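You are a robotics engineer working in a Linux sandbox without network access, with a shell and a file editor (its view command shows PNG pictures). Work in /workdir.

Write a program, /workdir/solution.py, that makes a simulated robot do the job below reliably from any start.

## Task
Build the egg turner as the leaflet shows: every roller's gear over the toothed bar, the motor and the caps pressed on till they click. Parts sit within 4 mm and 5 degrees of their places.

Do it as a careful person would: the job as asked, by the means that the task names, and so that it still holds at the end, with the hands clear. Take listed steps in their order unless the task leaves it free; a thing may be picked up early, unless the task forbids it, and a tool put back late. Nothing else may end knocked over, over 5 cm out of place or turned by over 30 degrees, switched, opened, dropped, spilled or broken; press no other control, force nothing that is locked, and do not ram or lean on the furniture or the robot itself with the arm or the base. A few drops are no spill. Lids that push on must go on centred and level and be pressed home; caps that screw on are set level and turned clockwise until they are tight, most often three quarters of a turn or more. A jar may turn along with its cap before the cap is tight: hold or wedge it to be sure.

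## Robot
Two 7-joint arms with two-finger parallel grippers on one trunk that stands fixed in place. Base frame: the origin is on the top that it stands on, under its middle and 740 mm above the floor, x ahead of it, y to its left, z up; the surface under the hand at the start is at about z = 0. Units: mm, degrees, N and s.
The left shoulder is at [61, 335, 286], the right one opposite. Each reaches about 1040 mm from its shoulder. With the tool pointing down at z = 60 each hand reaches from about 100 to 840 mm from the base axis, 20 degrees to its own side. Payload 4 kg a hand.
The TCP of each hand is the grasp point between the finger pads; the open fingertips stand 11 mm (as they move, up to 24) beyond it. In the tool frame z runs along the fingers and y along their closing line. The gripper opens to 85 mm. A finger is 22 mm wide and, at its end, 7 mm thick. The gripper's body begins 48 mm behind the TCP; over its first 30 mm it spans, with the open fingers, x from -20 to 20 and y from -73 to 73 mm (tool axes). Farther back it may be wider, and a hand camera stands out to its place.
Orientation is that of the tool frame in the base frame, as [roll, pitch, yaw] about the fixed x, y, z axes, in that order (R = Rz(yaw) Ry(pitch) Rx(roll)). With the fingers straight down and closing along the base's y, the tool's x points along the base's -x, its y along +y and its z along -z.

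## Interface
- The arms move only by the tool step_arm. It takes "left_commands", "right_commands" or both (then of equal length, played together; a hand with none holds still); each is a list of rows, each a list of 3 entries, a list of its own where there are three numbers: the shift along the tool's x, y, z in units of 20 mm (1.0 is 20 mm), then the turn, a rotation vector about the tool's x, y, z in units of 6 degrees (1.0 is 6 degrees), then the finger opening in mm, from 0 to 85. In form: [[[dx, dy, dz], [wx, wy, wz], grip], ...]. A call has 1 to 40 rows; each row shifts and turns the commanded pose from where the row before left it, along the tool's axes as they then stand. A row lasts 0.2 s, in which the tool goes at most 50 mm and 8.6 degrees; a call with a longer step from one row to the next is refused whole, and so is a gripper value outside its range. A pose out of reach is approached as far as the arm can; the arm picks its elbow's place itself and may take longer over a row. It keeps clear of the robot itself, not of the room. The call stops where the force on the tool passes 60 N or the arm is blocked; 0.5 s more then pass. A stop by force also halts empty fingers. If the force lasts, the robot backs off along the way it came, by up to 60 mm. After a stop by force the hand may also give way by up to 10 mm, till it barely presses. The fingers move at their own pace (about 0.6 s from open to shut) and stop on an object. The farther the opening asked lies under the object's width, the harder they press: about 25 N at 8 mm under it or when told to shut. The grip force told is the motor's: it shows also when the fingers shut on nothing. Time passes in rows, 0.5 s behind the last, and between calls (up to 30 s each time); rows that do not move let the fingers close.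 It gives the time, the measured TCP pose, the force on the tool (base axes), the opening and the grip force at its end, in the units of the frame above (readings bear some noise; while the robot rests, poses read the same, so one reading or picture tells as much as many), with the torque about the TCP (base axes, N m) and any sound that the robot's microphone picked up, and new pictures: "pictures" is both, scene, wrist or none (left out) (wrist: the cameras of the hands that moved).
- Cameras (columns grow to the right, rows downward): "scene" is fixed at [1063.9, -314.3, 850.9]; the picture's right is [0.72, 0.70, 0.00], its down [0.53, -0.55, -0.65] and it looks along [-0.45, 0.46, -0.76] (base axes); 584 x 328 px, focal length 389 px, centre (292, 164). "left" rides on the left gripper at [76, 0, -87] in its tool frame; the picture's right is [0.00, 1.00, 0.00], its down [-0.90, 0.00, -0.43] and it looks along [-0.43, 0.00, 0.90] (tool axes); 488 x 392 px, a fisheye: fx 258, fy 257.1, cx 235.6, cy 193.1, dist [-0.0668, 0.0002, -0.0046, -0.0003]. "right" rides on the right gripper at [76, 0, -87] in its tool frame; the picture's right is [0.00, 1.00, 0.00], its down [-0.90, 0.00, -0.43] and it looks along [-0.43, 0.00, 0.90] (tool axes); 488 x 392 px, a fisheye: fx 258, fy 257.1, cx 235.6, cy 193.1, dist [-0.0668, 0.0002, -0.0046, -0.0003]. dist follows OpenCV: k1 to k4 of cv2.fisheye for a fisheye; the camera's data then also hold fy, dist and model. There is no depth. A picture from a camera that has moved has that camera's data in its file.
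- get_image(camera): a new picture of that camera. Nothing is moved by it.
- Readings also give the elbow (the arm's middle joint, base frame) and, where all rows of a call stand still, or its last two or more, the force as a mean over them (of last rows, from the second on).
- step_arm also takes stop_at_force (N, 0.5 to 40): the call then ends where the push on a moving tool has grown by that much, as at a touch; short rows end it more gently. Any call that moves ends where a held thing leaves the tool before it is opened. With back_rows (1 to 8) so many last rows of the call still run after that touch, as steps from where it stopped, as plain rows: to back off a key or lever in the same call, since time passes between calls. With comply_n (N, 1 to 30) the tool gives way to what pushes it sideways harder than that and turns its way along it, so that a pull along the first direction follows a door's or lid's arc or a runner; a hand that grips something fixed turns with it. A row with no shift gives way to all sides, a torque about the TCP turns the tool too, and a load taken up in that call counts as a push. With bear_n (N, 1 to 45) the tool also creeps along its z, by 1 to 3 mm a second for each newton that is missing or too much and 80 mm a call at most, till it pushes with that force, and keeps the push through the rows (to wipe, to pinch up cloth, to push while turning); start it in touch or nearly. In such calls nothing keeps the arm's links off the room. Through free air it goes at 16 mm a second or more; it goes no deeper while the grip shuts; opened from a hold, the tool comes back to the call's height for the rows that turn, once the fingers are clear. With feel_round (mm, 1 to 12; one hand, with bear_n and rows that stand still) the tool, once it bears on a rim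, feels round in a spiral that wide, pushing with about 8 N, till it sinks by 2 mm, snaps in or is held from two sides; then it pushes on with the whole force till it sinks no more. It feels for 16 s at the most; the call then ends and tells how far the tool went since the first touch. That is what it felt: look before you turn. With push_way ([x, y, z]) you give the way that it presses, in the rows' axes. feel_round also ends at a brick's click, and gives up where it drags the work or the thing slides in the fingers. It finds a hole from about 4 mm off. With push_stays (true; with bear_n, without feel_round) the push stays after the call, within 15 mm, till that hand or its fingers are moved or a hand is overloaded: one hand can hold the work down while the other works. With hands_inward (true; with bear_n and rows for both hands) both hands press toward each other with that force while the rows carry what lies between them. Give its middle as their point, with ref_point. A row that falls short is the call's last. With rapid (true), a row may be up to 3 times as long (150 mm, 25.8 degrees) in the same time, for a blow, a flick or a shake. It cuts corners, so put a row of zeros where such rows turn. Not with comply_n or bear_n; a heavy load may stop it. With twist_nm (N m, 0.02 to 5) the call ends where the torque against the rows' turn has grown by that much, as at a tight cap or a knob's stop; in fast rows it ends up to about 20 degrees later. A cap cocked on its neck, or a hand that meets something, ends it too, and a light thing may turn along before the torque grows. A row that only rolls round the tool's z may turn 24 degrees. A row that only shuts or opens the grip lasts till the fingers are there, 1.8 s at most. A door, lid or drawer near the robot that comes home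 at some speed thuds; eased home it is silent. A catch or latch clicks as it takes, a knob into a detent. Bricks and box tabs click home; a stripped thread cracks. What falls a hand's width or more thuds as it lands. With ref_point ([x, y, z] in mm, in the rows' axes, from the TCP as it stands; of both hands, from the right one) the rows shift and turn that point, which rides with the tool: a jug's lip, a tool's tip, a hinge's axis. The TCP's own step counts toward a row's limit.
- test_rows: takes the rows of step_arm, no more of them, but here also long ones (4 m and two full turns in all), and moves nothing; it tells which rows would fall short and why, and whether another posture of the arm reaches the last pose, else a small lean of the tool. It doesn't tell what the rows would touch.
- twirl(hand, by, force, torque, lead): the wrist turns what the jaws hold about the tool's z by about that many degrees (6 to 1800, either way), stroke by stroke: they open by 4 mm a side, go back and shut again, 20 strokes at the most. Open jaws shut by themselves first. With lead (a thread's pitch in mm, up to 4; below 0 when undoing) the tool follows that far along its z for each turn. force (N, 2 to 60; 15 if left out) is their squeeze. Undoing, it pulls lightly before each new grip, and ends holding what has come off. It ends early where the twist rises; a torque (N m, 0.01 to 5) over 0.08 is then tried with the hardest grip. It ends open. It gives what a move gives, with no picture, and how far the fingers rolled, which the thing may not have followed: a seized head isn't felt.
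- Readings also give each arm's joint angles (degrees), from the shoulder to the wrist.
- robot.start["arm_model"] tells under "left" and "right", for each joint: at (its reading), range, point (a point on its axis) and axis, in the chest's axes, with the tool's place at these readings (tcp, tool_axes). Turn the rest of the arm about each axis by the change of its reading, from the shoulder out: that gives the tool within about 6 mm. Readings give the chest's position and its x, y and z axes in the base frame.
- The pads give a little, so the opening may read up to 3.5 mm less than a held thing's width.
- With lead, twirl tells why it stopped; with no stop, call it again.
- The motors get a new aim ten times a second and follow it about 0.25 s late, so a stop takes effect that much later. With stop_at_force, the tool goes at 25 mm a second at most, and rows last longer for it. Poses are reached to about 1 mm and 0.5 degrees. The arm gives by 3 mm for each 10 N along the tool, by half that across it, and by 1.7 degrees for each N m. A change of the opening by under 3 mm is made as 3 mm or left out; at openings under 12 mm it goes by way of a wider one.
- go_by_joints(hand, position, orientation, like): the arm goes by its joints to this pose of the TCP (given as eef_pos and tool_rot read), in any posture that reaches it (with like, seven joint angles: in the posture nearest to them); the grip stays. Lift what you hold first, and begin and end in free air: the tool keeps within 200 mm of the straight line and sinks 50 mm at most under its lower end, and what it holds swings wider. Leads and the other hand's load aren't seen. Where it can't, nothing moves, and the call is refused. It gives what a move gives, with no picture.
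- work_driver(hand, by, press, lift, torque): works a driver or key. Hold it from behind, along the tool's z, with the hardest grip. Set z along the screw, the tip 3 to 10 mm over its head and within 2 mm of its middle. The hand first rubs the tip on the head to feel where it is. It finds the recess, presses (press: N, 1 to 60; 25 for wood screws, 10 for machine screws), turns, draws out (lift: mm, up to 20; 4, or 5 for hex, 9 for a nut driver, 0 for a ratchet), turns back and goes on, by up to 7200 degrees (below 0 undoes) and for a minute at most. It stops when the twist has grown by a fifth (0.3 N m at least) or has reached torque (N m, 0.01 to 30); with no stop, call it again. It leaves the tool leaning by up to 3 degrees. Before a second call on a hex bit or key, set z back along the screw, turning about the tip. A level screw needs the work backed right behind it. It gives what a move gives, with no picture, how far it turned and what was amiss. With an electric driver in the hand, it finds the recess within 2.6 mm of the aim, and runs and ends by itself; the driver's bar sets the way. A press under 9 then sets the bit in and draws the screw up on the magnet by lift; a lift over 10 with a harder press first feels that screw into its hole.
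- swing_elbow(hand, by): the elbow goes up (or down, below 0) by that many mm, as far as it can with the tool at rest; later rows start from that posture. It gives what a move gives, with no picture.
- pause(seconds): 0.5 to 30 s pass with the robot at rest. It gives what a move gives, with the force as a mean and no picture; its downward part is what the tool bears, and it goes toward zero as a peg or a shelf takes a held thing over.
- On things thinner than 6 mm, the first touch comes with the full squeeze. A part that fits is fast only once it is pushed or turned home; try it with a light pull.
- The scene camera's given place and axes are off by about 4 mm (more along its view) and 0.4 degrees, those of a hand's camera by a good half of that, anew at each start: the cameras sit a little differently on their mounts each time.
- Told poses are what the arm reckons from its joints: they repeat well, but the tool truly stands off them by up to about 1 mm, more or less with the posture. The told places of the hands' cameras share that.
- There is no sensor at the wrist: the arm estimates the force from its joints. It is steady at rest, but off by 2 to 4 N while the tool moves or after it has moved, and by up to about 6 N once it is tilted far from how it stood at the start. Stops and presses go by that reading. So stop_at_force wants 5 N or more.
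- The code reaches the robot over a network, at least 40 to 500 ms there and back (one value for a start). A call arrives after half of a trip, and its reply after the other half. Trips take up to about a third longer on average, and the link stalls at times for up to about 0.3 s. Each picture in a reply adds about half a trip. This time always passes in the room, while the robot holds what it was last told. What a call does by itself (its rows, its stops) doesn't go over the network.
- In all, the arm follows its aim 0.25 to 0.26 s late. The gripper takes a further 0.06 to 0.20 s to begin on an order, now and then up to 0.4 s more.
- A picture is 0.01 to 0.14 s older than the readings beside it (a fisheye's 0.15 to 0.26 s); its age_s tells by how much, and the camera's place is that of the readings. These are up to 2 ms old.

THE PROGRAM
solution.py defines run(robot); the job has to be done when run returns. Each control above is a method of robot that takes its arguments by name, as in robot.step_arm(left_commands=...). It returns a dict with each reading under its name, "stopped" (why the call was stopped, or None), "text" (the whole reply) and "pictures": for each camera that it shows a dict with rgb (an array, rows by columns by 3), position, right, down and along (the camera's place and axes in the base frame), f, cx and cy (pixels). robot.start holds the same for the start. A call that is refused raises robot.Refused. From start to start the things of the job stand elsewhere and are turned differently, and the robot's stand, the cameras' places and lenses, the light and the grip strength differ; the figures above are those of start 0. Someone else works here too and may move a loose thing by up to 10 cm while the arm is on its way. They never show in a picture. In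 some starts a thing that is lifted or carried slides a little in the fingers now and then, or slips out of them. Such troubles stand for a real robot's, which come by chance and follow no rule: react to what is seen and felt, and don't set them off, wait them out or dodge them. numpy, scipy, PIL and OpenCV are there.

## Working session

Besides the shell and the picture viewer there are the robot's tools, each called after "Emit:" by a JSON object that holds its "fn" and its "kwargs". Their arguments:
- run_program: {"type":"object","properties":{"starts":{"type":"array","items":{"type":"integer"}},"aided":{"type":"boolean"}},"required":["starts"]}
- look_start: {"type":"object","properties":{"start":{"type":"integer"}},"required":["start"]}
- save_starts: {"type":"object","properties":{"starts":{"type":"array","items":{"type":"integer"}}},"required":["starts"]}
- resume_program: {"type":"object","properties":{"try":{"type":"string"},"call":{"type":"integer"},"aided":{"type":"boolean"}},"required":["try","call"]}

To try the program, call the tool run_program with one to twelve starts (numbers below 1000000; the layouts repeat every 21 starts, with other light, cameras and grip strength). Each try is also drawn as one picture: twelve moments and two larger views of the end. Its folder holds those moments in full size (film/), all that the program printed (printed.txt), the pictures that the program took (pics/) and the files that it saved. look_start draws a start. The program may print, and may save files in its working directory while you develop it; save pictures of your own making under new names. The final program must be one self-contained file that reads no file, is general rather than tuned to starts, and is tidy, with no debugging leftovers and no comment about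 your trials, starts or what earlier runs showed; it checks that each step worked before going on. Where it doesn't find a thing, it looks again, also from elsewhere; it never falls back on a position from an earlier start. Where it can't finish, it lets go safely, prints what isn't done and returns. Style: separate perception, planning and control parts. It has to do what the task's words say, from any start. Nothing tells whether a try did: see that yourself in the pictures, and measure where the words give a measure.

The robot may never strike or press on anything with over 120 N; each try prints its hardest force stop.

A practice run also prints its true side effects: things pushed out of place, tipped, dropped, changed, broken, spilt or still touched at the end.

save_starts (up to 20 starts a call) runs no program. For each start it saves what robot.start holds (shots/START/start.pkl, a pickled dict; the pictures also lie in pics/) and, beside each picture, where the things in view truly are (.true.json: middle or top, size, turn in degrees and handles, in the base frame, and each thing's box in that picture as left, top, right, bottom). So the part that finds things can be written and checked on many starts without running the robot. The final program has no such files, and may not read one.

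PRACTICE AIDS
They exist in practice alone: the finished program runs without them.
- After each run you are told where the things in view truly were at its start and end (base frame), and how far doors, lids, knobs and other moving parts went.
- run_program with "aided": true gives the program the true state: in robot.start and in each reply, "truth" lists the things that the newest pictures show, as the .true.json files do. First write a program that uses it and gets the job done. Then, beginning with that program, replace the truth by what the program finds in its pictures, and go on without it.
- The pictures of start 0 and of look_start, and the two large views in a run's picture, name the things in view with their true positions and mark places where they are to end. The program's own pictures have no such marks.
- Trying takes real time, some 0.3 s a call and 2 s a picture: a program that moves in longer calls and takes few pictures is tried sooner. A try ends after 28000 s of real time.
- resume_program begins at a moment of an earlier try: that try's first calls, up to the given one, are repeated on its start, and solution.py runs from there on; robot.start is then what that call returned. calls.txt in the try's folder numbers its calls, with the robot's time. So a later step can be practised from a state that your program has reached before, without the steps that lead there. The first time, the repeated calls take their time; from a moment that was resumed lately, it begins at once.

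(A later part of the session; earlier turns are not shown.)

```bash
cd /workdir; cat src/50_job.py
```

```text
# ======================================================================================
# The job
# ======================================================================================

SURVEY = {"right": (-200, 40), "left": (480, 260)}      # where along y each hand looks over the table
VANTAGES = ((610, 0, 380), (660, -90, 300), (560, 90, 300))     # x, shift along y and height, in turn
KIT = ((BAR, 1), (ROLLER, 6), (KEEPER, 2), (DIVIDER, 2), (DRIVE_ARM, 1), (MOTOR, 1), (CAP, 4))
# How high over its seat a part is still free of it.
ENTRY = {BAR: 10, ROLLER: 28, KEEPER: 22, CAP: 14, MOTOR: 12, DRIVE_ARM: 18, DIVIDER: 23}
# Each try to seat a part: by how many steps it is shifted along its length, and how firmly it is put down.
TRIES = ((0, 6), (1, 10), (-1, 10))
STEP = {BAR: 0.8, ROLLER: 2.0, KEEPER: 0.8, CAP: 0.8, MOTOR: 0.8, DRIVE_ARM: 0.8, DIVIDER: 1.8}
# The bar comes down clear of the rear wall. Then it leans on that wall, its free end first, to find its channel.
BAR_APPROACH = shift(y=-2.5), flat(MOTOR_X, BAR_Y + 0.5, 0, -0.35) @ shift(-MOTOR_X, -BAR_Y)
TROUBLES_PER_STEP, MOVES_PER_STEP = 12, 40


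class Job:
    """Works through the leaflet's steps with one arm at a time, while the other waits aside."""

    def __init__(self, robot):
        self.arms = {side: Arm(robot, side) for side in SHOULDERS}
        self.world, self.active = World(), self.arms["right"]
        self.vantages = itertools.cycle(VANTAGES)
        self.task = None                # the move under way, once its part is in the hand
        self.taken = self.hold = None   # that part's pose in the hand: as it was gripped, and as last seen
        self.slid = False               # whether it has slid there
        self.misses = 0                 # how often it has failed to go into its seat

    @property
    def held(self):
        return self.task and self.task.thing

    # ---- Arms -------------------------------------------------------------------------

    def use(self, side):
        """Give one arm the work space, after the other has left it."""
        arm = self.arms[side]
        if self.active is not arm:
            self.active.travel(self.active.park_pose)
        self.active = arm
        if abs(arm.joints[2]) > 70 and self.held is None:
            arm.unwind()
        return arm

    def sides(self):
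        """What it costs to use each arm."""
        return {side: 0.0 if arm is self.active else 1.5 for side, arm in self.arms.items()}

    # ---- Looking ----------------------------------------------------------------------

    def look_over(self, side, vantage):
        """One hand's views of its half of the table."""
        arm, (x, along, height) = self.use(side), vantage
        return [arm.look(pulled_in(side, camera_pose((x, y + along, height), 0, 12)), grip=85) for y in SURVEY[side]]

    def get_ready(self):
        """Bring both arms into a plain posture, and find the cameras' seats and the kit."""
        for arm in self.arms.values():
            arm.unwind()
        vantage, views = next(self.vantages), []
        for side in SURVEY:
            own = self.look_over(side, vantage)
            self.calibrate(views + own)
            for view in own:
                view.mount = self.active.mount
            views += own
        self.take_stock(views)
        return True

    def calibrate(self, views):
        """Find how the camera sits on the active hand, from close views of the frame."""
        arm, frame = self.active, find_base(views, self.world, FRAME)
        if frame is None:
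            raise Trouble("the frame isn't in sight")
        middle = frame[:3, 3] + (0, 0, 120)
        poses = [hand_pose(middle, yaw) for yaw in (-60, 20, 100)] + [camera_pose(middle + (-100, 0, 130), 0, 35)]
        close = [arm.look(pulled_in(arm.side, pose)) for pose in poses]
        mount, frame = fit_mount(close, frame)
        if not all(convincing(fit_outline([view], FRAME, frame, np.full(6, 0.3), (), (2,))) for view in close):
            raise Trouble("the views of the frame don't agree")
        arm.mount, self.world.frame = mount, frame

    def take_stock(self, views):
        """Find the frame, the board and all loose parts anew."""
        world = self.world
        world.loose = []
        for kind in (FRAME, BOARD):
            pose = find_base(views, world, kind)
            if pose is None:
                raise Trouble(f"the {kind.name} isn't in sight")
            setattr(world, kind.name, pose)
        for kind, count in KIT:
            count -= len(world.in_frame(kind))
            if count:
                world.loose += [Thing(kind, fit.pose) for fit in search(views, world, kind, count, world.area())]

    def survey(self):
        """Look over the whole table again, each time from other places."""
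        vantage, sides = next(self.vantages), self.sides()
        self.take_stock([view for side in sorted(sides, key=sides.get) for view in self.look_over(side, vantage)])

    def examine(self, thing, side, yaw):
        """Look closely at a loose part, and follow it if it has been moved."""
        arm, small = self.use(side), thing.kind in (CAP, MOTOR)
        for _ in range(3):
            target = thing.pose[:3, 3]
            stations = ((150, 30, 25), (160, 0, -25)) if small else ((230, 20, 55), (210, 15, -55))
            views = [arm.look(look_pose(side, target, yaw, *station), grip=85) for station in stations]
            fit = refind(views, self.world, thing)
            if fit is None:
                views.append(arm.look(look_pose(side, target, bearing(side, thing.pose), 300, 10)))
                fit = refind(views, self.world, thing)
            if fit is None:
                break
            thing.pose = fit.pose
            if np.linalg.norm(fit.pose[:3, 3] - target) < 25:
                return views
        self.world.loose.remove(thing)
        raise Trouble(f"a {thing.kind.name} isn't where it was")

    def watch_frame(self, views):
        """Bring the frame's pose up to date. Where close views leave a doubt, one from high up decides."""
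        arm, world = self.active, self.world
        fit = track_frame(views, world, [(self.held.kind.shape, arm.pose @ self.hold)] if self.task else [])
        if not certain(fit):
            note("frame in doubt", fit)
            back, above = arm.pose, camera_pose(world.frame[:3, 3] + (50, 0, 340), 0, 5)
            pose = find_base([arm.look(pulled_in(arm.side, above))], world, FRAME)
            if pose is None:
                raise Trouble("the frame isn't in sight")
            if offset(FRAME, pose, fit.pose) > 4:
                world.frame = pose
                raise Trouble("the frame isn't where it was")
            arm.travel(back)
        world.frame = fit.pose

    def watch_held(self, view):
        """Bring the held part's pose in the hand up to date."""
        fit, slid = fit_held(view, self.held.kind, self.taken, self.world.scene())
        note("held", fit, "SLID" * slid, six_of(inverse(self.taken) @ fit.pose))
        if fit.support < 0.4:
            raise Trouble(f"the {self.held.kind.name} isn't in the hand as it was")
        self.hold = fit.pose
        if slid:
            self.taken, self.slid = fit.pose, True

    def side_views(self, target):
        """Look at a point of the frame from over the frame's middle and from straight above."""
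        arm, yaw = self.active, yaw_of(self.active.pose)
        inward = np.sign(target[:2] @ heading(yaw - yaw_of(self.world.frame) - 90) + 1e-6)
        views = [arm.look(look_pose(arm.side, apply(self.world.frame, target), yaw, 200, 20, aside * inward), grip=85)
                 for aside in (110, -15)]
        self.watch_frame(views)
        return views

    def check(self, thing):
        """Look whether a part sits in its seat; if it doesn't, it counts as loose again."""
        world = self.world
        fit = fit_seated(self.side_views(thing.pose[:3, 3]), world, thing)
        note("check " + thing.kind.name, fit, *end_shifts(thing.kind, fit.pose, world.frame @ thing.seat))
        if fit.score < 0.75 or not sits(world, thing, fit):
            world.unfit(thing, fit.pose)
            raise Trouble(f"a {thing.kind.name} doesn't sit in its place")
        thing.pose = slid_along(world, thing, fit)

    def review(self, *kinds):
        """Look whether all parts of some kinds still sit in their seats."""
        world, views = self.world, self.side_views(np.array([30.0, 0.0, 80.0]))
        for thing in [thing for kind in kinds for thing in world.in_frame(kind)]:
            fit = fit_seated(views, world, thing)
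            note("review " + thing.kind.name, fit, *end_shifts(thing.kind, fit.pose, world.frame @ thing.seat))
            if not sits(world, thing, fit):
                self.check(thing)

    # ---- Handling ---------------------------------------------------------------------

    def choose(self, things, seats):
        """Choose the next of some loose parts and look at it. One that has been handled comes first."""
        plans = [plan for thing in things for plan in [plan_seating(self.world, thing, seats, self.sides())] if plan]
        if plans and not things[-1].disturbed:
            move = min(plans, key=lambda plan: plan[0])[1]
        else:
            move = plan_move(self.world, things[-1], seats, self.sides())
        if move:
            return move.thing, self.examine(move.thing, move.side, yaw_of(move.thing.pose @ move.grasp.hold))
        side = nearer_side(things[-1].pose)
        return things[-1], self.examine(things[-1], side, bearing(side, things[-1].pose))

    def plan(self, thing, seats, views):
        """Plan a part's move; the hand that is to make it takes its own look first."""
        side = self.active.side
        move = plan_move(self.world, thing, seats, self.sides())
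        if move and move.side != side:
            views = self.examine(thing, move.side, yaw_of(thing.pose @ move.grasp.hold))
            move = plan_move(self.world, thing, seats, {move.side: 0.0, side: 50.0})
        if move is None:
            self.world.loose.remove(thing)
            raise Trouble(f"there is no way to take the {thing.kind.name}")
        return move, views

    def grip(self, arm, hand, grasp, name):
        """Bring an arm's open fingers round a part and shut them. Tells the hand's pose as they began to shut."""
        if arm.feel(hand) > 2.5:
            raise Trouble(f"the fingers met something over the {name}")
        before = arm.pose
        arm.move(grip=0, still=1)
        if not grasp.width - 4.5 < arm.opening < grasp.width + 3:
            arm.move(grip=max(grasp.opening, arm.opening + 6), still=1)
            raise Trouble(f"the fingers didn't shut on the {name}")
        return before

    def pick(self, move, views):
        """Look once more from just over the part, take it and lift it."""
        arm, thing, grasp = self.use(move.side), move.thing, move.grasp
        top = apply(thing.pose, thing.kind.shape.corners)[:, 2].max()
        hand = thing.pose @ grasp.hold
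        rise = top + 8 - apply(hand, gripper_shape(int(grasp.opening)).corners)[:, 2].min()
        view = arm.look(shift(z=rise) @ hand, grip=grasp.opening)
        pose = confirm(views, view, self.world, thing)
        if pose is None:
            raise Trouble(f"the {thing.kind.name} has been moved")
        thing.pose, hand = pose, pose @ grasp.hold
        arm.move(shift(z=rise - 3) @ hand)
        thing.tried += (hand,)
        before = self.grip(arm, hand, grasp, thing.kind.name)
        self.task, self.slid, self.misses, thing.tried = move, False, 0, ()
        self.taken = self.hold = gripped(thing.kind, grasp, inverse(before) @ thing.pose)
        self.world.loose.remove(thing)
        arm.go(shift(z=20) @ arm.pose, pace=7)

    def let_go(self, opening):
        """Open a little and draw the fingers straight up."""
        arm, thing, self.task = self.active, self.held, None
        thing.pose, thing.disturbed = arm.pose @ self.hold, True
        self.world.loose.append(thing)
        arm.move(grip=opening, still=1)
        arm.move(shift(z=25) @ arm.pose, pace=8)

    def set_down(self, goal):
        arm, thing, hand = self.active, self.held, goal @ inverse(self.hold)
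        arm.travel(shift(z=20) @ hand)
        arm.feel(hand, pace=2.5)
        self.let_go(self.task.grasp.opening)
        if tilt_of(thing.pose) < 45:
            thing.pose = fallen(self.world, thing)

    def hand_over(self):
        """Hold the part out to the other hand, and let go of it once that has it."""
        giver, move, onward = self.active, self.task, self.task.onward
        taker, kind = self.arms[onward.side], move.thing.kind
        self.watch_held(giver.look(move.goal @ inverse(self.hold)))
        part, back = giver.pose @ self.hold, shift(z=-45)
        hand = part @ onward.grasp.hold
        try:
            taker.travel(hand @ back, grip=onward.grasp.opening + 6)
            before = self.grip(taker, hand, onward.grasp, kind.name)
        except Trouble:
            taker.withdraw(back)
            raise
        giver.move(grip=move.grasp.opening, still=1)
        self.active, self.task, self.slid, self.misses = taker, onward, True, 0
        self.taken = self.hold = gripped(kind, onward.grasp, inverse(before) @ part)
        giver.withdraw(back)

    def line_up(self, goal):
        """Hold the part over a place in the frame and look at both, till they agree."""
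        arm, kind = self.active, self.held.kind
        lift = shift(z=68 - apply(goal, kind.shape.corners)[:, 2].min())
        for arrived in (False, True, True):
            hand = self.world.frame @ goal @ inverse(self.hold)
            if not reaches(arm.side, hand, margin=8):
                self.misses = len(TRIES)
                raise Trouble(f"the {kind.name} can't be brought to its place as it is held")
            if kind in (CAP, MOTOR) and not arrived:
                hanging = (lift @ hand)[2, 3] - self.world.frame[2, 3] - 68
                arm.go(*low_route(self.world, arm.side, arm.pose, lift @ hand, hanging))
            view = arm.look(lift @ hand, direct=arrived or kind in (CAP, MOTOR))
            self.watch_held(view)
            self.watch_frame([view])
            if offset(kind, view.hand @ self.hold, lift @ self.world.frame @ goal) < 3:
                break

    def lower(self, goal):
        """Bring the held part down into its seat. Tells how high over that it came to rest.

        A part that has slid in the fingers is known less well, so the hand feels deeper for its seat.
        """
        arm, kind = self.active, self.held.kind
        first, last = BAR_APPROACH if kind is BAR else (np.eye(4), np.eye(4))
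        self.line_up(first @ goal)
        steps, force = TRIES[self.misses]
        goal, beyond = goal @ shift(x=steps * STEP[kind]), 5.0 if self.slid else 0.5
        over, hand = (self.world.frame @ step @ goal @ inverse(self.hold) for step in (first, last))
        arm.go(shift(z=ENTRY[kind] + 2) @ over, shift(z=ENTRY[kind]) @ hand, still=1, pace=5, stop_at_force=10)
        gap = arm.feel(shift(z=-beyond) @ hand, force, pace=2.5) - beyond
        note("down " + kind.name, (arm.pose - hand)[:3, 3], arm.force, arm.reply["stopped"] is not None)
        return gap

    def press_home(self, thing):
        """Press a cap or the motor with the fingertips. Tells whether it has clicked or is down."""
        arm, clicks = self.active, self.active.clicks
        opening, top = (20, MOTOR_TOP) if thing.kind is MOTOR else (0, CAP.shape.high[2])
        place = apply(self.world.frame @ thing.seat, (0, 0, top + fingertip(opening)))
        hand = hand_pose(place, yaw_of(arm.pose))
        arm.go(shift(z=30) @ hand)
        arm.go(shift(z=14) @ hand, grip=opening, still=5)
        arm.feel(shift(z=-3) @ hand)
        note("touch", arm.pose[2, 3] - place[2])
        arm.press((25, 35, 45))
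        gap = arm.pose[2, 3] - place[2]
        note("pushed", gap, arm.clicks - clicks, arm.force)
        arm.move(shift(z=25) @ arm.pose, pace=8)
        return arm.clicks > clicks or abs(gap) < 1.5

    def insert(self):
        """Put the held part into its seat, and press it on if it is to click."""
        arm, move, world = self.active, self.task, self.world
        thing, clicks = move.thing, arm.clicks
        gap = self.lower(move.goal)
        if thing.kind in (CAP, MOTOR):
            if gap > 5.5:
                arm.press((10,), feel_round=3)
            if arm.clicks == clicks:
                arm.press((14, 20, 26))
            gap = (arm.pose @ self.hold - world.frame @ move.goal)[2, 3]
            note("pressed", arm.clicks - clicks, gap, arm.force)
        elif gap < 3.5:
            fit, _ = fit_held(arm.look(), thing.kind, self.hold, world.scene())
            gap = overhang(thing.kind, arm.pose @ fit.pose, world.frame @ move.goal) if convincing(fit) else gap
            note("gap", gap, fit)
        clicked = arm.clicks > clicks and thing.kind in (CAP, MOTOR)
        if gap > 4 and not clicked:
            raise Trouble(f"the {thing.kind.name} didn't go down into its place")
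        self.let_go(arm.opening + (4 if thing.kind is ROLLER else 8))
        self.finish(thing, move.seat, clicked)

    def finish(self, thing, seat, clicked):
        """Count a part as fitted once it has clicked or is seen in its seat; press it if it has yet to click."""
        self.world.fit(thing, seat)
        if not clicked:
            self.check(thing)
            if thing.kind in (CAP, MOTOR) and not self.press_home(thing):
                self.world.unfit(thing, self.world.frame @ thing.pose)
                raise Trouble(f"the {thing.kind.name} didn't click")

    def centre_bar(self):
        """Find the bar's pin, and slide the bar back by its tower if the rollers have shifted it."""
        world, bar = self.world, self.world.in_frame(BAR)[0]
        tower = apply(bar.seat, (BAR_PIN_X, 0, 20))
        arm = self.use(nearer_side(world.frame @ shift(*tower)))
        fit = fit_slider(self.side_views(tower), world, bar)
        note("bar", fit, slid_along(world, bar, fit)[0, 3] - bar.seat[0, 3])
        if convincing(fit):
            bar.pose = slid_along(world, bar, fit)
        if apart(bar.pose, bar.seat) < 2.5:
            return True
        grasp = next(grasp for grasp in grasps(bar) if reaches(arm.side, world.frame @ bar.pose @ grasp.hold))
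        hand = world.frame @ bar.pose @ grasp.hold
        arm.travel(shift(z=45) @ hand, grip=grasp.width + 9)
        self.grip(arm, hand, grasp, BAR.name)
        arm.feel(shift(*(world.frame @ (bar.seat - bar.pose))[:3, 3]) @ arm.pose, pace=1)
        arm.move(grip=grasp.width + 9, still=1)
        arm.move(shift(z=45) @ arm.pose, pace=8)
        bar.pose = bar.seat
        return False

    def recover(self):
        """After a trouble: get the hand clear, and find out whether it still holds its part."""
        arm, move = self.active, self.task
        if move:
            self.misses += 1
            if arm.opening < max(move.grasp.width - 4.5, 1.5):
                self.let_go(move.grasp.opening)
                move.thing.pose = fallen(self.world, move.thing)
        arm.move(shift(z=15) @ arm.pose, pace=5)
        arm.move(raised(arm.pose))

    def retire(self):
        """Put down what is still held, and take the hand clear of the work."""
        with contextlib.suppress(Trouble):
            if self.task:
                self.set_down(plan_putting_aside(self.world, self.task, self.hold))
        with contextlib.suppress(Trouble):
            if self.task:
                self.active.feel(shift(z=-200) @ self.active.pose)
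                self.let_go(self.task.grasp.opening)
            self.active.travel(self.active.park_pose)

    # ---- Steps ------------------------------------------------------------------------

    def advance(self, kind):
        """Bring one part of a kind into a seat, or nearer to that. Tells whether all of them sit."""
        world, seats = self.world, open_seats(self.world, kind)
        if not seats:
            if kind in (ROLLER, KEEPER):
                self.review(kind)
            return True
        if self.task is None:
            if not world.spare(kind):
                self.survey()
            if not world.spare(kind):
                raise Trouble(f"no {kind.name} is in sight")
            thing, views = self.choose(world.spare(kind), seats)
            seat = seat_under(world, thing, seats)
            if seat is not None:
                self.finish(thing, seat, clicked=False)
                return False
            self.pick(*self.plan(thing, seats, views))
        if self.misses >= len(TRIES):
            self.set_down(plan_putting_aside(world, self.task, self.hold))
        elif self.task.onward:
            self.hand_over()
        elif self.task.seat is None:
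            self.set_down(self.task.goal)
        else:
            self.insert()
        return False

    def conclude(self):
        """See to the last two kinds of parts, which nothing holds down. Tells whether they sit."""
        if not (self.advance(DRIVE_ARM) and self.advance(DIVIDER)):
            return False
        self.review(DRIVE_ARM, DIVIDER)
        return True

    def persist(self, action, *arguments):
        """Repeat an action till it tells that it is done, backing off after each trouble."""
        troubles = 0
        for _ in range(MOVES_PER_STEP):
            try:
                if action(*arguments):
                    return
            except Trouble as trouble:
                print(f"Trouble: {trouble}.")
                self.recover()
                troubles += 1
                if troubles == TROUBLES_PER_STEP:
                    break
        raise Trouble("a step has failed too often")

    def run(self):
        try:
            self.persist(self.get_ready)
            for kind in (BAR, ROLLER, KEEPER, CAP, MOTOR):
                self.persist(self.advance, kind)
            self.persist(self.centre_bar)
            self.persist(self.conclude)
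            print("The egg turner is built.")
        except Trouble as trouble:
            missing = [(len(seats) - len(self.world.in_frame(kind)), kind.name) for kind, seats in SEATS.items()]
            print(f"Not done, as {trouble}. Still to be fitted:",
                  ", ".join(f"{count} x {name}" for count, name in missing if count) or "nothing")
        finally:
            self.retire()


def run(robot):
    Job(robot).run()
```

```bash
cd /workdir; cat src/28_world.py src/25_find.py
```

```text
# ======================================================================================
# Perception: what is where
# ======================================================================================

@dataclasses.dataclass(eq=False)
class Thing:
    kind: Kind
    pose: np.ndarray            # in the base frame; once fitted, in the frame's own coordinates
    seat: np.ndarray = None     # the place in the frame that it fills
    disturbed: bool = False     # whether the robot has had it in hand, so that it comes next
    covered: float = np.inf     # where along its length the other hand holds it
    tried: tuple = ()           # poses in which a hand has failed to take it


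class World:
    """The board, the frame, the loose parts and the parts that sit in the frame."""

    def __init__(self):
        self.board = self.frame = None
        self.loose, self.fitted = [], []

    @property
    def level(self):
        """The height of the board's top."""
        return BOARD_THICKNESS if self.frame is None else self.frame[2, 3] - 1.0

    def area(self, place=None, radius=np.inf):
        """The x and y spans in which parts may lie, or their share near a place."""
        spans = np.array(WORK_AREA, float)
        if self.board is not None:
            spans[0] = self.board[0, 3] + np.array(BOARD_SURROUNDS)
        if place is not None:
            spans = np.clip(np.add.outer(place[:2], (-radius, radius)), spans[:, :1], spans[:, 1:])
        return spans

    def spare(self, kind):
        return [thing for thing in self.loose if thing.kind is kind]

    def in_frame(self, kind):
        return [thing for thing in self.fitted if thing.kind is kind]

    def fit(self, thing, seat):
        self.loose.remove(thing)
        self.fitted.append(thing)
        thing.pose = thing.seat = seat

    def unfit(self, thing, pose):
        self.fitted.remove(thing)
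        self.loose.append(thing)
        thing.pose, thing.seat = pose, None

    def scene(self, without=None, kind=None):
        """The shapes and poses of what stands on the board, or of one kind of it."""
        things = [(t, t.pose) for t in self.loose] + [(t, self.frame @ t.pose) for t in self.fitted]
        scene = [(t.kind.shape, pose) for t, pose in things if t is not without and kind in (None, t.kind)]
        if kind is None and self.frame is not None and without is not FRAME:
            scene.append((FRAME.shape, self.frame))
        if kind is None and self.board is not None:
            scene.append((RESTS, self.board))
        return scene

    def obstacles(self, without=None):
        table = (TABLE_SHAPE, shift(z=self.level - BOARD_THICKNESS))
        return self.scene(without) + [(BOARD.shape, self.board), table]

    def ground(self, places, without=None):
        """The height of whatever lies at these (x, y) places."""
        obstacles, down = self.obstacles(without), np.array([[0.0, 0.0, -1.0]])
        return np.array([200 - min(shape.cast(pose, np.r_[place[:2], 200], down)[0] for shape, pose in obstacles)
                         for place in places])


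def brightness(views, pose, points):
    """The mean brightness that the views show at some points of a thing; nan if none shows them."""
    points, seen = apply(pose, points), []
    for view in views:
        seen += list(view.sample(view.rgb, view.project(points[view.shows(points)])).mean(-1))
    return np.mean(seen) if seen else np.nan


def gear_first(views, pose):
    """Of a roller's two ways round, the one whose gear looks the darker."""
    other = pose @ flat(-10.5, 0, 0, 180)
    gear = [(x, y, 11.5) for x in (65, 67, 69) for y in (-4, 0, 4)]
    return other if brightness(views, other, gear) < brightness(views, pose, gear) else pose


def closed_end_first(views, pose):
    """Of a lying cap's two ways round, the one that has the groove under its head."""
    def groove(candidate):
        angles = np.radians(np.arange(-40, 41, 10))
        rings = [[(-8.2 * np.cos(a), 8.2 * np.sin(a), z) for a in angles] for z in (1.3, 3.3, 5.0)]
        before, middle, head = (np.log(brightness(views, candidate, ring) + 10) for ring in rings)
        return before + head - 2 * middle

    other = pose @ turn("x", 180)
    return other if groove(other) > groove(pose) else pose


def hole_up(views, pose):
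    """Whether a standing cap shows its hole."""
    rings = [[(*(radius * heading(a)), 7.5) for a in range(0, 360, 30)] for radius in (1.5, 5.5)]
    return brightness(views, pose, rings[0]) < 0.6 * brightness(views, pose, rings[1])


def resting(world, kind, pose, eye, without):
    """The pose moved along the line of sight to where it would lie on what is below it."""
    length = kind.shape.high[0] if kind not in (CAP, MOTOR) else 0.0
    along = np.linspace(-length, length, 27 if length else 1)
    lowest = -apply(pose_of(pose[:3, :3], (0, 0, 0)), kind.shape.corners)[:, 2].min()
    sight, pitch = (pose[:3, 3] - eye) / (pose[2, 3] - eye[2]), 0.0
    for _ in range(2):
        ground = world.ground(apply(pose, np.outer(along, (1, 0, 0))), without)
        pitches = np.linspace(-20, 20, 81) if length else np.zeros(1)
        heights = (ground + np.outer(np.tan(np.radians(pitches)), along)).max(1) + 1e-3 * np.abs(pitches)
        pitch = pitches[heights.argmin()]
        pose = shift(*(sight * (heights.min() + lowest - pose[2, 3]))) @ pose
    return pose @ nudge(np.r_[0, 0, 0, pitch * np.cross(pose[2, :3], (1, 0, 0))])


def best_of(fits):
    return max(fits, key=lambda fit: fit.score)


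def fit_cap(views, world, place, without=None):
    """Fit a cap near a place: standing, upside down or lying, on each level that it may rest on there."""
    scene, eye, fits = world.scene(without), views[-1].eye, []
    sight = (place - eye) / (place[2] - eye[2])
    ring = [place[:2] + radius * heading(angle) for radius in (3, 8) for angle in range(0, 360, 60)]
    grounds = np.sort(world.ground(ring, without))
    for ground in grounds[np.diff(grounds, prepend=-np.inf) > 3]:
        upright, flat_out = (place + sight * (ground + rise - place[2]) for rise in (CAP.height, 8.3))
        standing = fit_outline(views, CAP, flat(*upright), (5, 5, 1, 0.01, 0.01, 0.01), scene, (5, 3, 2, 1.5))
        fits.append(dataclasses.replace(standing, support=standing.support + 0.05))
        fits += [fit_outline(views, CAP, flat(*flat_out, yaw) @ turn("y", 90), (1, 5, 5, 15, 0.01, 0.01),
                             scene, (5, 3, 2, 1.5)) for yaw in range(0, 180, 30)]
    fit = max(fits, key=lambda fit: fit.support * min(1.0, fit.seen / 20))
    if tilt_of(fit.pose) > 45:
        return dataclasses.replace(fit, pose=closed_end_first(views, fit.pose))
    return dataclasses.replace(fit, pose=fit.pose @ turn("y", 180 * hole_up(views, fit.pose)))


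def as_it_lies(pose, slack):
    """A slack along, across and up, and in roll, pitch and yaw, put into the axes of a part that may be on its side."""
    return np.take(slack, (0, 2, 1, 3, 5, 4)) if on_side(pose) else slack


def fit_loose(views, world, kind, guesses, without=None, tilting=3.0):
    """The best fit of a loose part, begun from each guess. A level fit is preferred."""
    if kind is CAP:
        return best_of([fit_cap(views, world, guess[:3, 3], without) for guess in guesses])
    slack = (6, 6, 2, 8, 8, 8) if kind is MOTOR else (10, 10, 4, 3 if on_side(guesses[0]) else 0.1, tilting, 5)
    reaches = (5, 4, 3, 2, 1.5) if kind is MOTOR else (8, 5, 3, 2, 1.5)
    scene = world.scene(without)
    fit = best_of([fit_outline(views, kind, guess, as_it_lies(guess, slack), scene, reaches) for guess in guesses])
    level = flat(*fit.pose[:3, 3], yaw_of(fit.pose)) @ turn("x", 90 * round(fit.pose[2, 1]))
    if np.linalg.norm(six_of(inverse(level) @ fit.pose)) < (8 if on_side(level) else 6):
        level = fit_outline(views, kind, level, as_it_lies(level, (3, 3, 3, 0.01, 0.01, 3)), scene, (3, 2, 1.5))
        fit = level if level.support > fit.support - 0.06 else fit
    return dataclasses.replace(fit, pose=gear_first(views, fit.pose)) if kind is ROLLER else fit


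def convincing(fit):
    return fit.support > 0.55 and fit.seen >= 20


def certain(fit):
    return convincing(fit) and fit.support > 0.7 and fit.ends >= 0.4


def clear_cut(fit):
    return certain(fit) and fit.support > 0.85 and fit.ends > 0.7


def candidates(views, world, kind, count, area, without, roll, hidden):
    """Fits at the likeliest places for parts of a kind, leaving out what the hidden things cover."""
    if kind is CAP:
        groups = [[flat(*place)] for place, _ in cap_guesses(views, world.level, count + 3, area, hidden)]
    elif kind is MOTOR:
        groups = motor_guesses(views, world.level, 2 if roll else 3, area, hidden, roll)
    else:
        groups = oblong_guesses(views, kind, world.level, count + 2, area, hidden, roll)
    for guesses in groups:
        eye = min((view.eye for view in views), key=lambda e: np.linalg.norm(e - guesses[0][:3, 3]))
        near = [view for view in views if np.linalg.norm((view.eye - guesses[0][:3, 3])[:2]) < 0.9 * view.eye[2]]
        fit = fit_loose(near or views, world, kind, guesses, without, tilting=0.3)
        if not clear_cut(fit) and kind is not CAP and not (roll and kind is MOTOR):
            lowered = [resting(world, kind, guess, eye, without) for guess in guesses]
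            fit = best_of([fit, fit_loose(near or views, world, kind, lowered, without)])
        if roll and convincing(fit):
            fit = best_of([fit, fit_loose(near or views, world, kind, ways_round(kind, fit.pose), without)])
        in_the_open = clearance(apply(fit.pose, [kind.middle]), world.scene(without)) > 0
        if in_the_open and (certain(fit) if roll else convincing(fit)):
            yield fit


def search(views, world, kind, count, area, without=None):
    """Fits of up to count parts of a kind that aren't yet known, the best first.

    Each round has a roll and the things whose places are left out. Later rounds seek what is still missing.
    """
    known, same = world.scene(without), world.scene(without, kind)
    rounds = {CAP: [(0, known)], MOTOR: [(0, known), (20, known)]}.get(
        kind, [(0, same), (0, known)] + [(90, same), (90, known)] * kind.topples)
    found = []
    for roll, hidden in rounds:
        fits, found = [*found, *candidates(views, world, kind, count, area, without, roll, hidden)], []
        for fit in sorted(fits, key=lambda fit: -fit.score):
            others = [pose for _, pose in same] + [other.pose for other in found]
            if all(np.linalg.norm(fit.pose[:3, 3] - pose[:3, 3]) > 12 for pose in others):
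                found.append(fit)
        if sum(map(clear_cut, found)) >= count:
            break
    return found[:count]


def refind(views, world, thing):
    """A loose part's fit where it was last seen, or near there; None if the views don't show it."""
    fit = fit_loose(views, world, thing.kind, [thing.pose], thing)
    if clear_cut(fit) or (certain(fit) and not thing.kind.topples):
        return fit
    area = world.area(thing.pose[:3, 3], 130 + thing.kind.shape.high[0])
    fit = best_of([fit] + search(views, world, thing.kind, 1, area, thing))
    return fit if convincing(fit) else None


def confirm(views, last, world, thing):
    """A part's pose from all the views, if the last of them still shows it there; else None."""
    slack = as_it_lies(thing.pose, (2, 2, 1, 0.01, 0.01, 0.01 if thing.kind is CAP else 1))
    scene = world.scene(thing)
    if fit_outline([last], thing.kind, thing.pose, slack, scene, (4, 2, 1.5)).score < 0.55:
        return None
    return fit_outline(views + [last], thing.kind, thing.pose, slack, scene, (3, 2, 1.5)).pose


def fallen(world, thing):
    """Where a part that has left the hand may have come to lie."""
    pose = flat(*thing.pose[:3, 3], yaw_of(thing.pose))
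    return resting(world, thing.kind, pose, pose[:3, 3] + (0, 0, 100), thing)


def fit_seated(views, world, thing):
    """The fit of a part that should sit in the frame, but may have stayed high at one end or at both."""
    slack = (1, 1, 1.5, 0.01, 0.01, 0.01) if thing.kind is CAP else (2, 1, 2, 0.01, 1, 0.5)
    return fit_outline(views, thing.kind, world.frame @ thing.pose, slack, world.scene(thing), (5, 3, 2, 1.5))


def fit_slider(views, world, thing):
    """The fit of a part that can only have slid along its length."""
    guesses = [world.frame @ thing.pose @ shift(x=x) for x in (0, -5, 5)]
    return best_of([fit_outline(views, thing.kind, guess, (4, 0.5, 0.3, 0.01, 0.01, 0.2), world.scene(thing),
                                (4, 2, 1.5)) for guess in guesses])


def sits(world, thing, fit):
    """Whether a fit shows a part in its seat."""
    shifts = end_shifts(thing.kind, fit.pose, world.frame @ thing.seat)
    return convincing(fit) and max(np.hypot(*shifts.T[:2]).max(), np.abs(shifts[:, 2]).max()) < thing.kind.play


def slid_along(world, thing, fit):
    """A fitted part's pose in the frame, with the shift along the frame that a fit shows."""
    return shift(x=(inverse(world.frame) @ fit.pose)[0, 3] - thing.seat[0, 3]) @ thing.seat


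def end_shifts(kind, pose, seat):
    ends = [(x, 0, 0) for x in (kind.shape.low[0], kind.shape.high[0])]
    return apply(pose, ends) - apply(seat, ends)


def offset(kind, pose, seat):
    """How far the worse end of a part is from where it belongs."""
    return float(np.linalg.norm(end_shifts(kind, pose, seat), axis=1).max())


def overhang(kind, pose, seat):
    """How far the higher end of a part is over its seat."""
    return float(end_shifts(kind, pose, seat)[:, 2].max())


def find_base(views, world, kind):
    """The pose of the frame or of the board, or None."""
    last = world.frame if kind is FRAME else world.board
    guesses = [] if last is None else [last]
    guesses += oblong_guesses(views, kind, world.level, 1, WORK_AREA, ())[0]
    slack = (15, 15, 3 if kind is FRAME else 0.01, 0.01, 0.01, 5)
    fits = []
    for guess in guesses:
        fitted = [(thing.kind.shape, guess @ thing.pose) for thing in world.fitted]
        fits.append(fit_outline(views, kind, guess, slack, fitted if kind is FRAME else world.scene(),
                                (12, 8, 5, 3, 2, 1.5)))
    return best_of(fits).pose if convincing(best_of(fits)) else None


def track_frame(views, world, held):
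    """The frame's fit near where it stood."""
    return fit_outline(views, FRAME, world.frame, (3, 3, 0.3, 0.01, 0.01, 1.5), world.scene(FRAME) + held,
                       (6, 4, 2, 1.5))


def fit_held(view, kind, expected, scene):
    """How a part sits between the pads, and whether it has slid there: they leave it free in their plane.

    How wide a long part looks depends on what is behind it, so its ends have the say.
    """
    sideways, upright = (int(np.argmax(np.abs(expected[row, :3]))) for row in (1, 2))
    slack = np.array([1.2, 1.2, 1.2, 0.2, 0.2, 0.2])
    slack[upright], slack[sideways], slack[3 + sideways] = 0.8, 0.3, 0.8
    flanks, pitching = (1.0, 1.0) if kind in (CAP, MOTOR) else (0.1, 3.0)
    if kind is CAP:
        kind = dataclasses.replace(kind, layers=((kind.shape, "any"),), contrast=15)
    kind = dataclasses.replace(kind, tolerance=1.2)
    fit, slid = fit_outline([view], kind, view.hand @ expected, slack, scene, (6, 4, 3, 2, 1.5), flanks), False
    if fit.support < 0.8 or fit.ends < 0.6:
        slack[:3], slack[sideways], slack[3 + sideways] = 3.0, 0.3, pitching
        pitches = (0,) if fit.support > 0.6 else (0, -8, 8, -20, 20)
        slides = [shift(z=20) @ turn("y", pitch) @ shift(x, 0, z - 20) @ expected
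                  for pitch in pitches for x, z in ((0, 0), (0, 5), (-7, 0), (7, 0))]
        wide = best_of([fit_outline([view], kind, view.hand @ pose, slack, scene, flanks=flanks) for pose in slides])
        if wide.score > fit.score + 0.15:
            fit, slid = wide, True
    return dataclasses.replace(fit, pose=inverse(view.hand) @ fit.pose), slid

# ======================================================================================
# Perception: finding things
# ======================================================================================

WORK_AREA = ((385, 880), (-420, 700))
BOARD_SURROUNDS = (-180, 215)   # along x from the board's middle: from the leaflet to past the table's edge


class TopMap:
    """The views' pixels laid on a level plane: rows run along x and columns along y."""

    def __init__(self, views, z, cell, area=WORK_AREA, hidden=()):
        self.cell, self.z, self.origin = cell, z, np.array([area[0][0], area[1][0]], float)
        x, y = np.meshgrid(*(np.arange(low, high, cell) for low, high in area), indexing="ij")
        points = np.stack([x, y, np.full(x.shape, z)], -1).reshape(-1, 3)
        rgb, best = np.zeros((len(points), 3), np.float32), np.zeros(len(points))
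        self.eyes = np.zeros((len(points), 3))
        for view in views:
            sight = points - view.eye
            sharpness = -sight[:, 2] / (sight * sight).sum(1)
            take = np.nonzero(sharpness > best)[0]
            take = take[view.shows(points[take], hidden, slack=-1000)]
            rgb[take] = view.sample(view.rgb, view.project(points[take]))
            best[take], self.eyes[take] = sharpness[take], view.eye
        self.rgb, self.seen = rgb.reshape(*x.shape, 3), (best > 0).reshape(x.shape)
        self.eyes = self.eyes.reshape(*x.shape, 3)

    def place(self, row, column):
        return np.r_[self.origin + self.cell * np.array([row, column]), self.z]

    def blurred(self, image, radius):
        return cv2.GaussianBlur(image.astype(np.float32), (0, 0), radius / self.cell)

    def moved(self, image, offset):
        """The image as read at an offset (mm) from each cell."""
        move = np.float32([[1, 0, -offset[1] / self.cell], [0, 1, -offset[0] / self.cell]])
        return cv2.warpAffine(image, move, image.shape[::-1], borderMode=cv2.BORDER_REPLICATE)

    def spots(self, image, radius, ring, rank=0):
        """How much a round spot is brighter than its ring, leaving out the rank brightest parts of that."""
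        soft = self.blurred(image, radius / 2)
        around = [self.moved(soft, ring * heading(angle)) for angle in range(0, 360, 30)]
        return soft - np.sort(around, axis=0)[-1 - rank]

    def peaks(self, score, spacing, count):
        """The best places of a score that lie apart, with their cells."""
        score, found = np.where(self.seen, score, -np.inf), []
        rows, columns = np.indices(score.shape)
        while len(found) < count and score.max() > 0:
            cell = np.unravel_index(score.argmax(), score.shape)
            found.append((self.place(*cell), cell))
            score[np.hypot(rows - cell[0], columns - cell[1]) < spacing / self.cell] = -np.inf
        return found


def heading(angle):
    return np.array([np.cos(np.radians(angle)), np.sin(np.radians(angle))])


def hue_within(rgb, hues):
    hue = cv2.cvtColor(np.atleast_3d(rgb).astype(np.float32), cv2.COLOR_RGB2HSV)[..., 0]
    return np.abs(wrap(hue - np.mean(hues))) < (hues[1] - hues[0]) / 2


def rectangle_scores(top, image, length, width, yaws):
    """For each cell: how well a rectangle there stands out from a band around it, and at which yaw."""
    rows, columns = image.shape
    span = int(np.hypot(rows, columns)) + 2
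    layers = np.dstack([image * top.seen, top.seen]).astype(np.float32)
    best, best_yaw = np.zeros(image.shape, np.float32), np.zeros(image.shape)
    band = np.clip(width, 6, 12)

    def total(turned, grow):
        size = [2 * int(round(max(0, side / 2 + grow) / top.cell)) + 1 for side in (width, length)]
        return cv2.boxFilter(turned, -1, size, normalize=False, borderType=cv2.BORDER_CONSTANT), np.prod(size)

    for yaw in yaws:
        matrix = cv2.getRotationMatrix2D((columns / 2, rows / 2), -yaw, 1)
        matrix[:, 2] += (span - columns) / 2, (span - rows) / 2
        turned = cv2.warpAffine(layers, matrix, (span, span))
        inside, cells = total(turned, 0)
        outside = total(turned, band + 2)[0] - total(turned, 2)[0]
        if width > 4 * band:
            core, core_cells = total(turned, -band)
            inside, cells = inside - core, cells - core_cells
        score = inside[..., 0] / (inside[..., 1] + 1) - outside[..., 0] / (outside[..., 1] + 1)
        score *= np.clip(inside[..., 1] / cells, 0, 1) ** (3 if width > 4 * band else 0.5)
        score = cv2.warpAffine(score, matrix, (columns, rows), flags=cv2.WARP_INVERSE_MAP | cv2.INTER_LINEAR)
        best_yaw[score > best], best = yaw, np.maximum(best, score)
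    return best, best_yaw


def ways_round(kind, pose):
    """The poses that put an oblong thing's body in the same place as this one."""
    turns = itertools.product((0,) if kind.reversible else (0, 180), (0, 180) if on_side(pose) else (0,))
    return [pose @ flat(*kind.middle, yaw) @ turn("x", roll) @ shift(*-kind.middle) for yaw, roll in turns]


def oblong_guesses(views, kind, board_z, count, area, same, roll=0):
    """Poses where an oblong thing may lie, from its colour alone; roll is its turn about its length."""
    length, width, _ = np.ptp(apply(turn("x", roll), kind.body), axis=0)
    top = TopMap(views, board_z + kind.height + kind.middle[2], 4 if width > 50 else 2.5, area, same)
    image = tint(kind.colour, top.rgb, even=kind is not DRIVE_ARM)      # the board has that one's hue, but darker
    if kind.hues:
        image = np.maximum(image, 0) * hue_within(top.rgb, kind.hues)
    yaws = np.arange(-20, 21, 1.0) if kind is BOARD else np.arange(-90, 90, 2.0 if length > 200 else 3.0)
    score, yaw = rectangle_scores(top, image, length, max(width, 7), yaws)
    guesses = []
    for _ in range(count):
        for place, cell in top.peaks(score, 1, 1):
            centre = flat(*place, yaw[cell])
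            guesses.append(ways_round(kind, centre @ turn("x", roll) @ shift(*-kind.middle)))
            cells = np.stack(np.indices(score.shape), -1) * top.cell + top.origin
            local = (cells - place[:2]) @ centre[:2, :2]
            score[(np.abs(local) < (0.8 * length, width / 2 + 12)).all(-1)] = 0
    return guesses


def motor_guesses(views, board_z, count, area, scene, lean=0):
    """Poses where a brass spot stands between two dark screws; with a lean, as if one edge were propped up."""
    top = TopMap(views, board_z + MOTOR_TOP, 1.0, area, scene)
    brass = top.spots(tint("yellow", top.rgb), 3.5, 13) * (top.blurred(top.seen, 5) > 0.9)
    brass = cv2.dilate(np.maximum(brass, 0), cv2.getStructuringElement(cv2.MORPH_ELLIPSE, (17, 17)))
    light = top.rgb.mean(-1) + 30
    screw = cv2.dilate(np.maximum(top.spots(-np.log(light), 2, 4.5, rank=4), 0), np.ones((3, 3)))
    yaws = np.arange(-90, 90, 3)
    offsets = [apply(turn("z", yaw), SCREWS[0])[:2] for yaw in yaws]
    pairs = np.array([top.blurred(np.minimum(top.moved(screw, o), top.moved(screw, -o)), 1) for o in offsets])
    leans = [nudge(np.r_[0, 0, 8, lean * heading(way), 0]) for way in range(0, 360, 60)] if lean else [np.eye(4)]
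    return [[flat(*place, yaws[pairs[:, cell[0], cell[1]].argmax()]) @ leaning @ flat(0, 0, -MOTOR_TOP, yaw)
             for leaning in leans for yaw in (0, 45, 90, 135)]
            for place, cell in top.peaks(brass * (pairs.max(0) + 0.1), 25, count)]


def cap_guesses(views, board_z, count, area, scene):
    """Places of small dark things, sharply edged all round, that belong to no known thing."""
    found = []
    for view in views:
        near = [(max(low, middle - 220), min(high, middle + 220)) for (low, high), middle in zip(area, view.eye)]
        if min(high - low for low, high in near) < 30:
            continue
        top = TopMap([view], board_z + 7, 1.0, near, scene)
        clear = cv2.erode(top.seen.astype(np.float32), np.ones((7, 7)))
        light = top.blurred(np.log(np.maximum(-tint("soot", top.rgb), 0) + 40), 0.8)
        steps = []
        for angle in np.arange(0, 360, 22.5):
            way = heading(angle)
            rise = (top.moved(light, 1.8 * way) - top.moved(light, -1.8 * way)) * clear
            steps.append(np.max([top.moved(rise, radius * way) for radius in (7.5, 9, 10.5, 12)], axis=0))
        score = np.sort(steps, axis=0)[3:8].mean(0) * clear
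        found += [(place, float(score[cell])) for place, cell in top.peaks(top.blurred(score, 1), 15, count)]
    kept = []
    for place, score in sorted(found, key=lambda item: -item[1]):
        if all(np.linalg.norm(place - other) > 15 for other, _ in kept):
            kept.append((place, score))
    return kept[:count]
```

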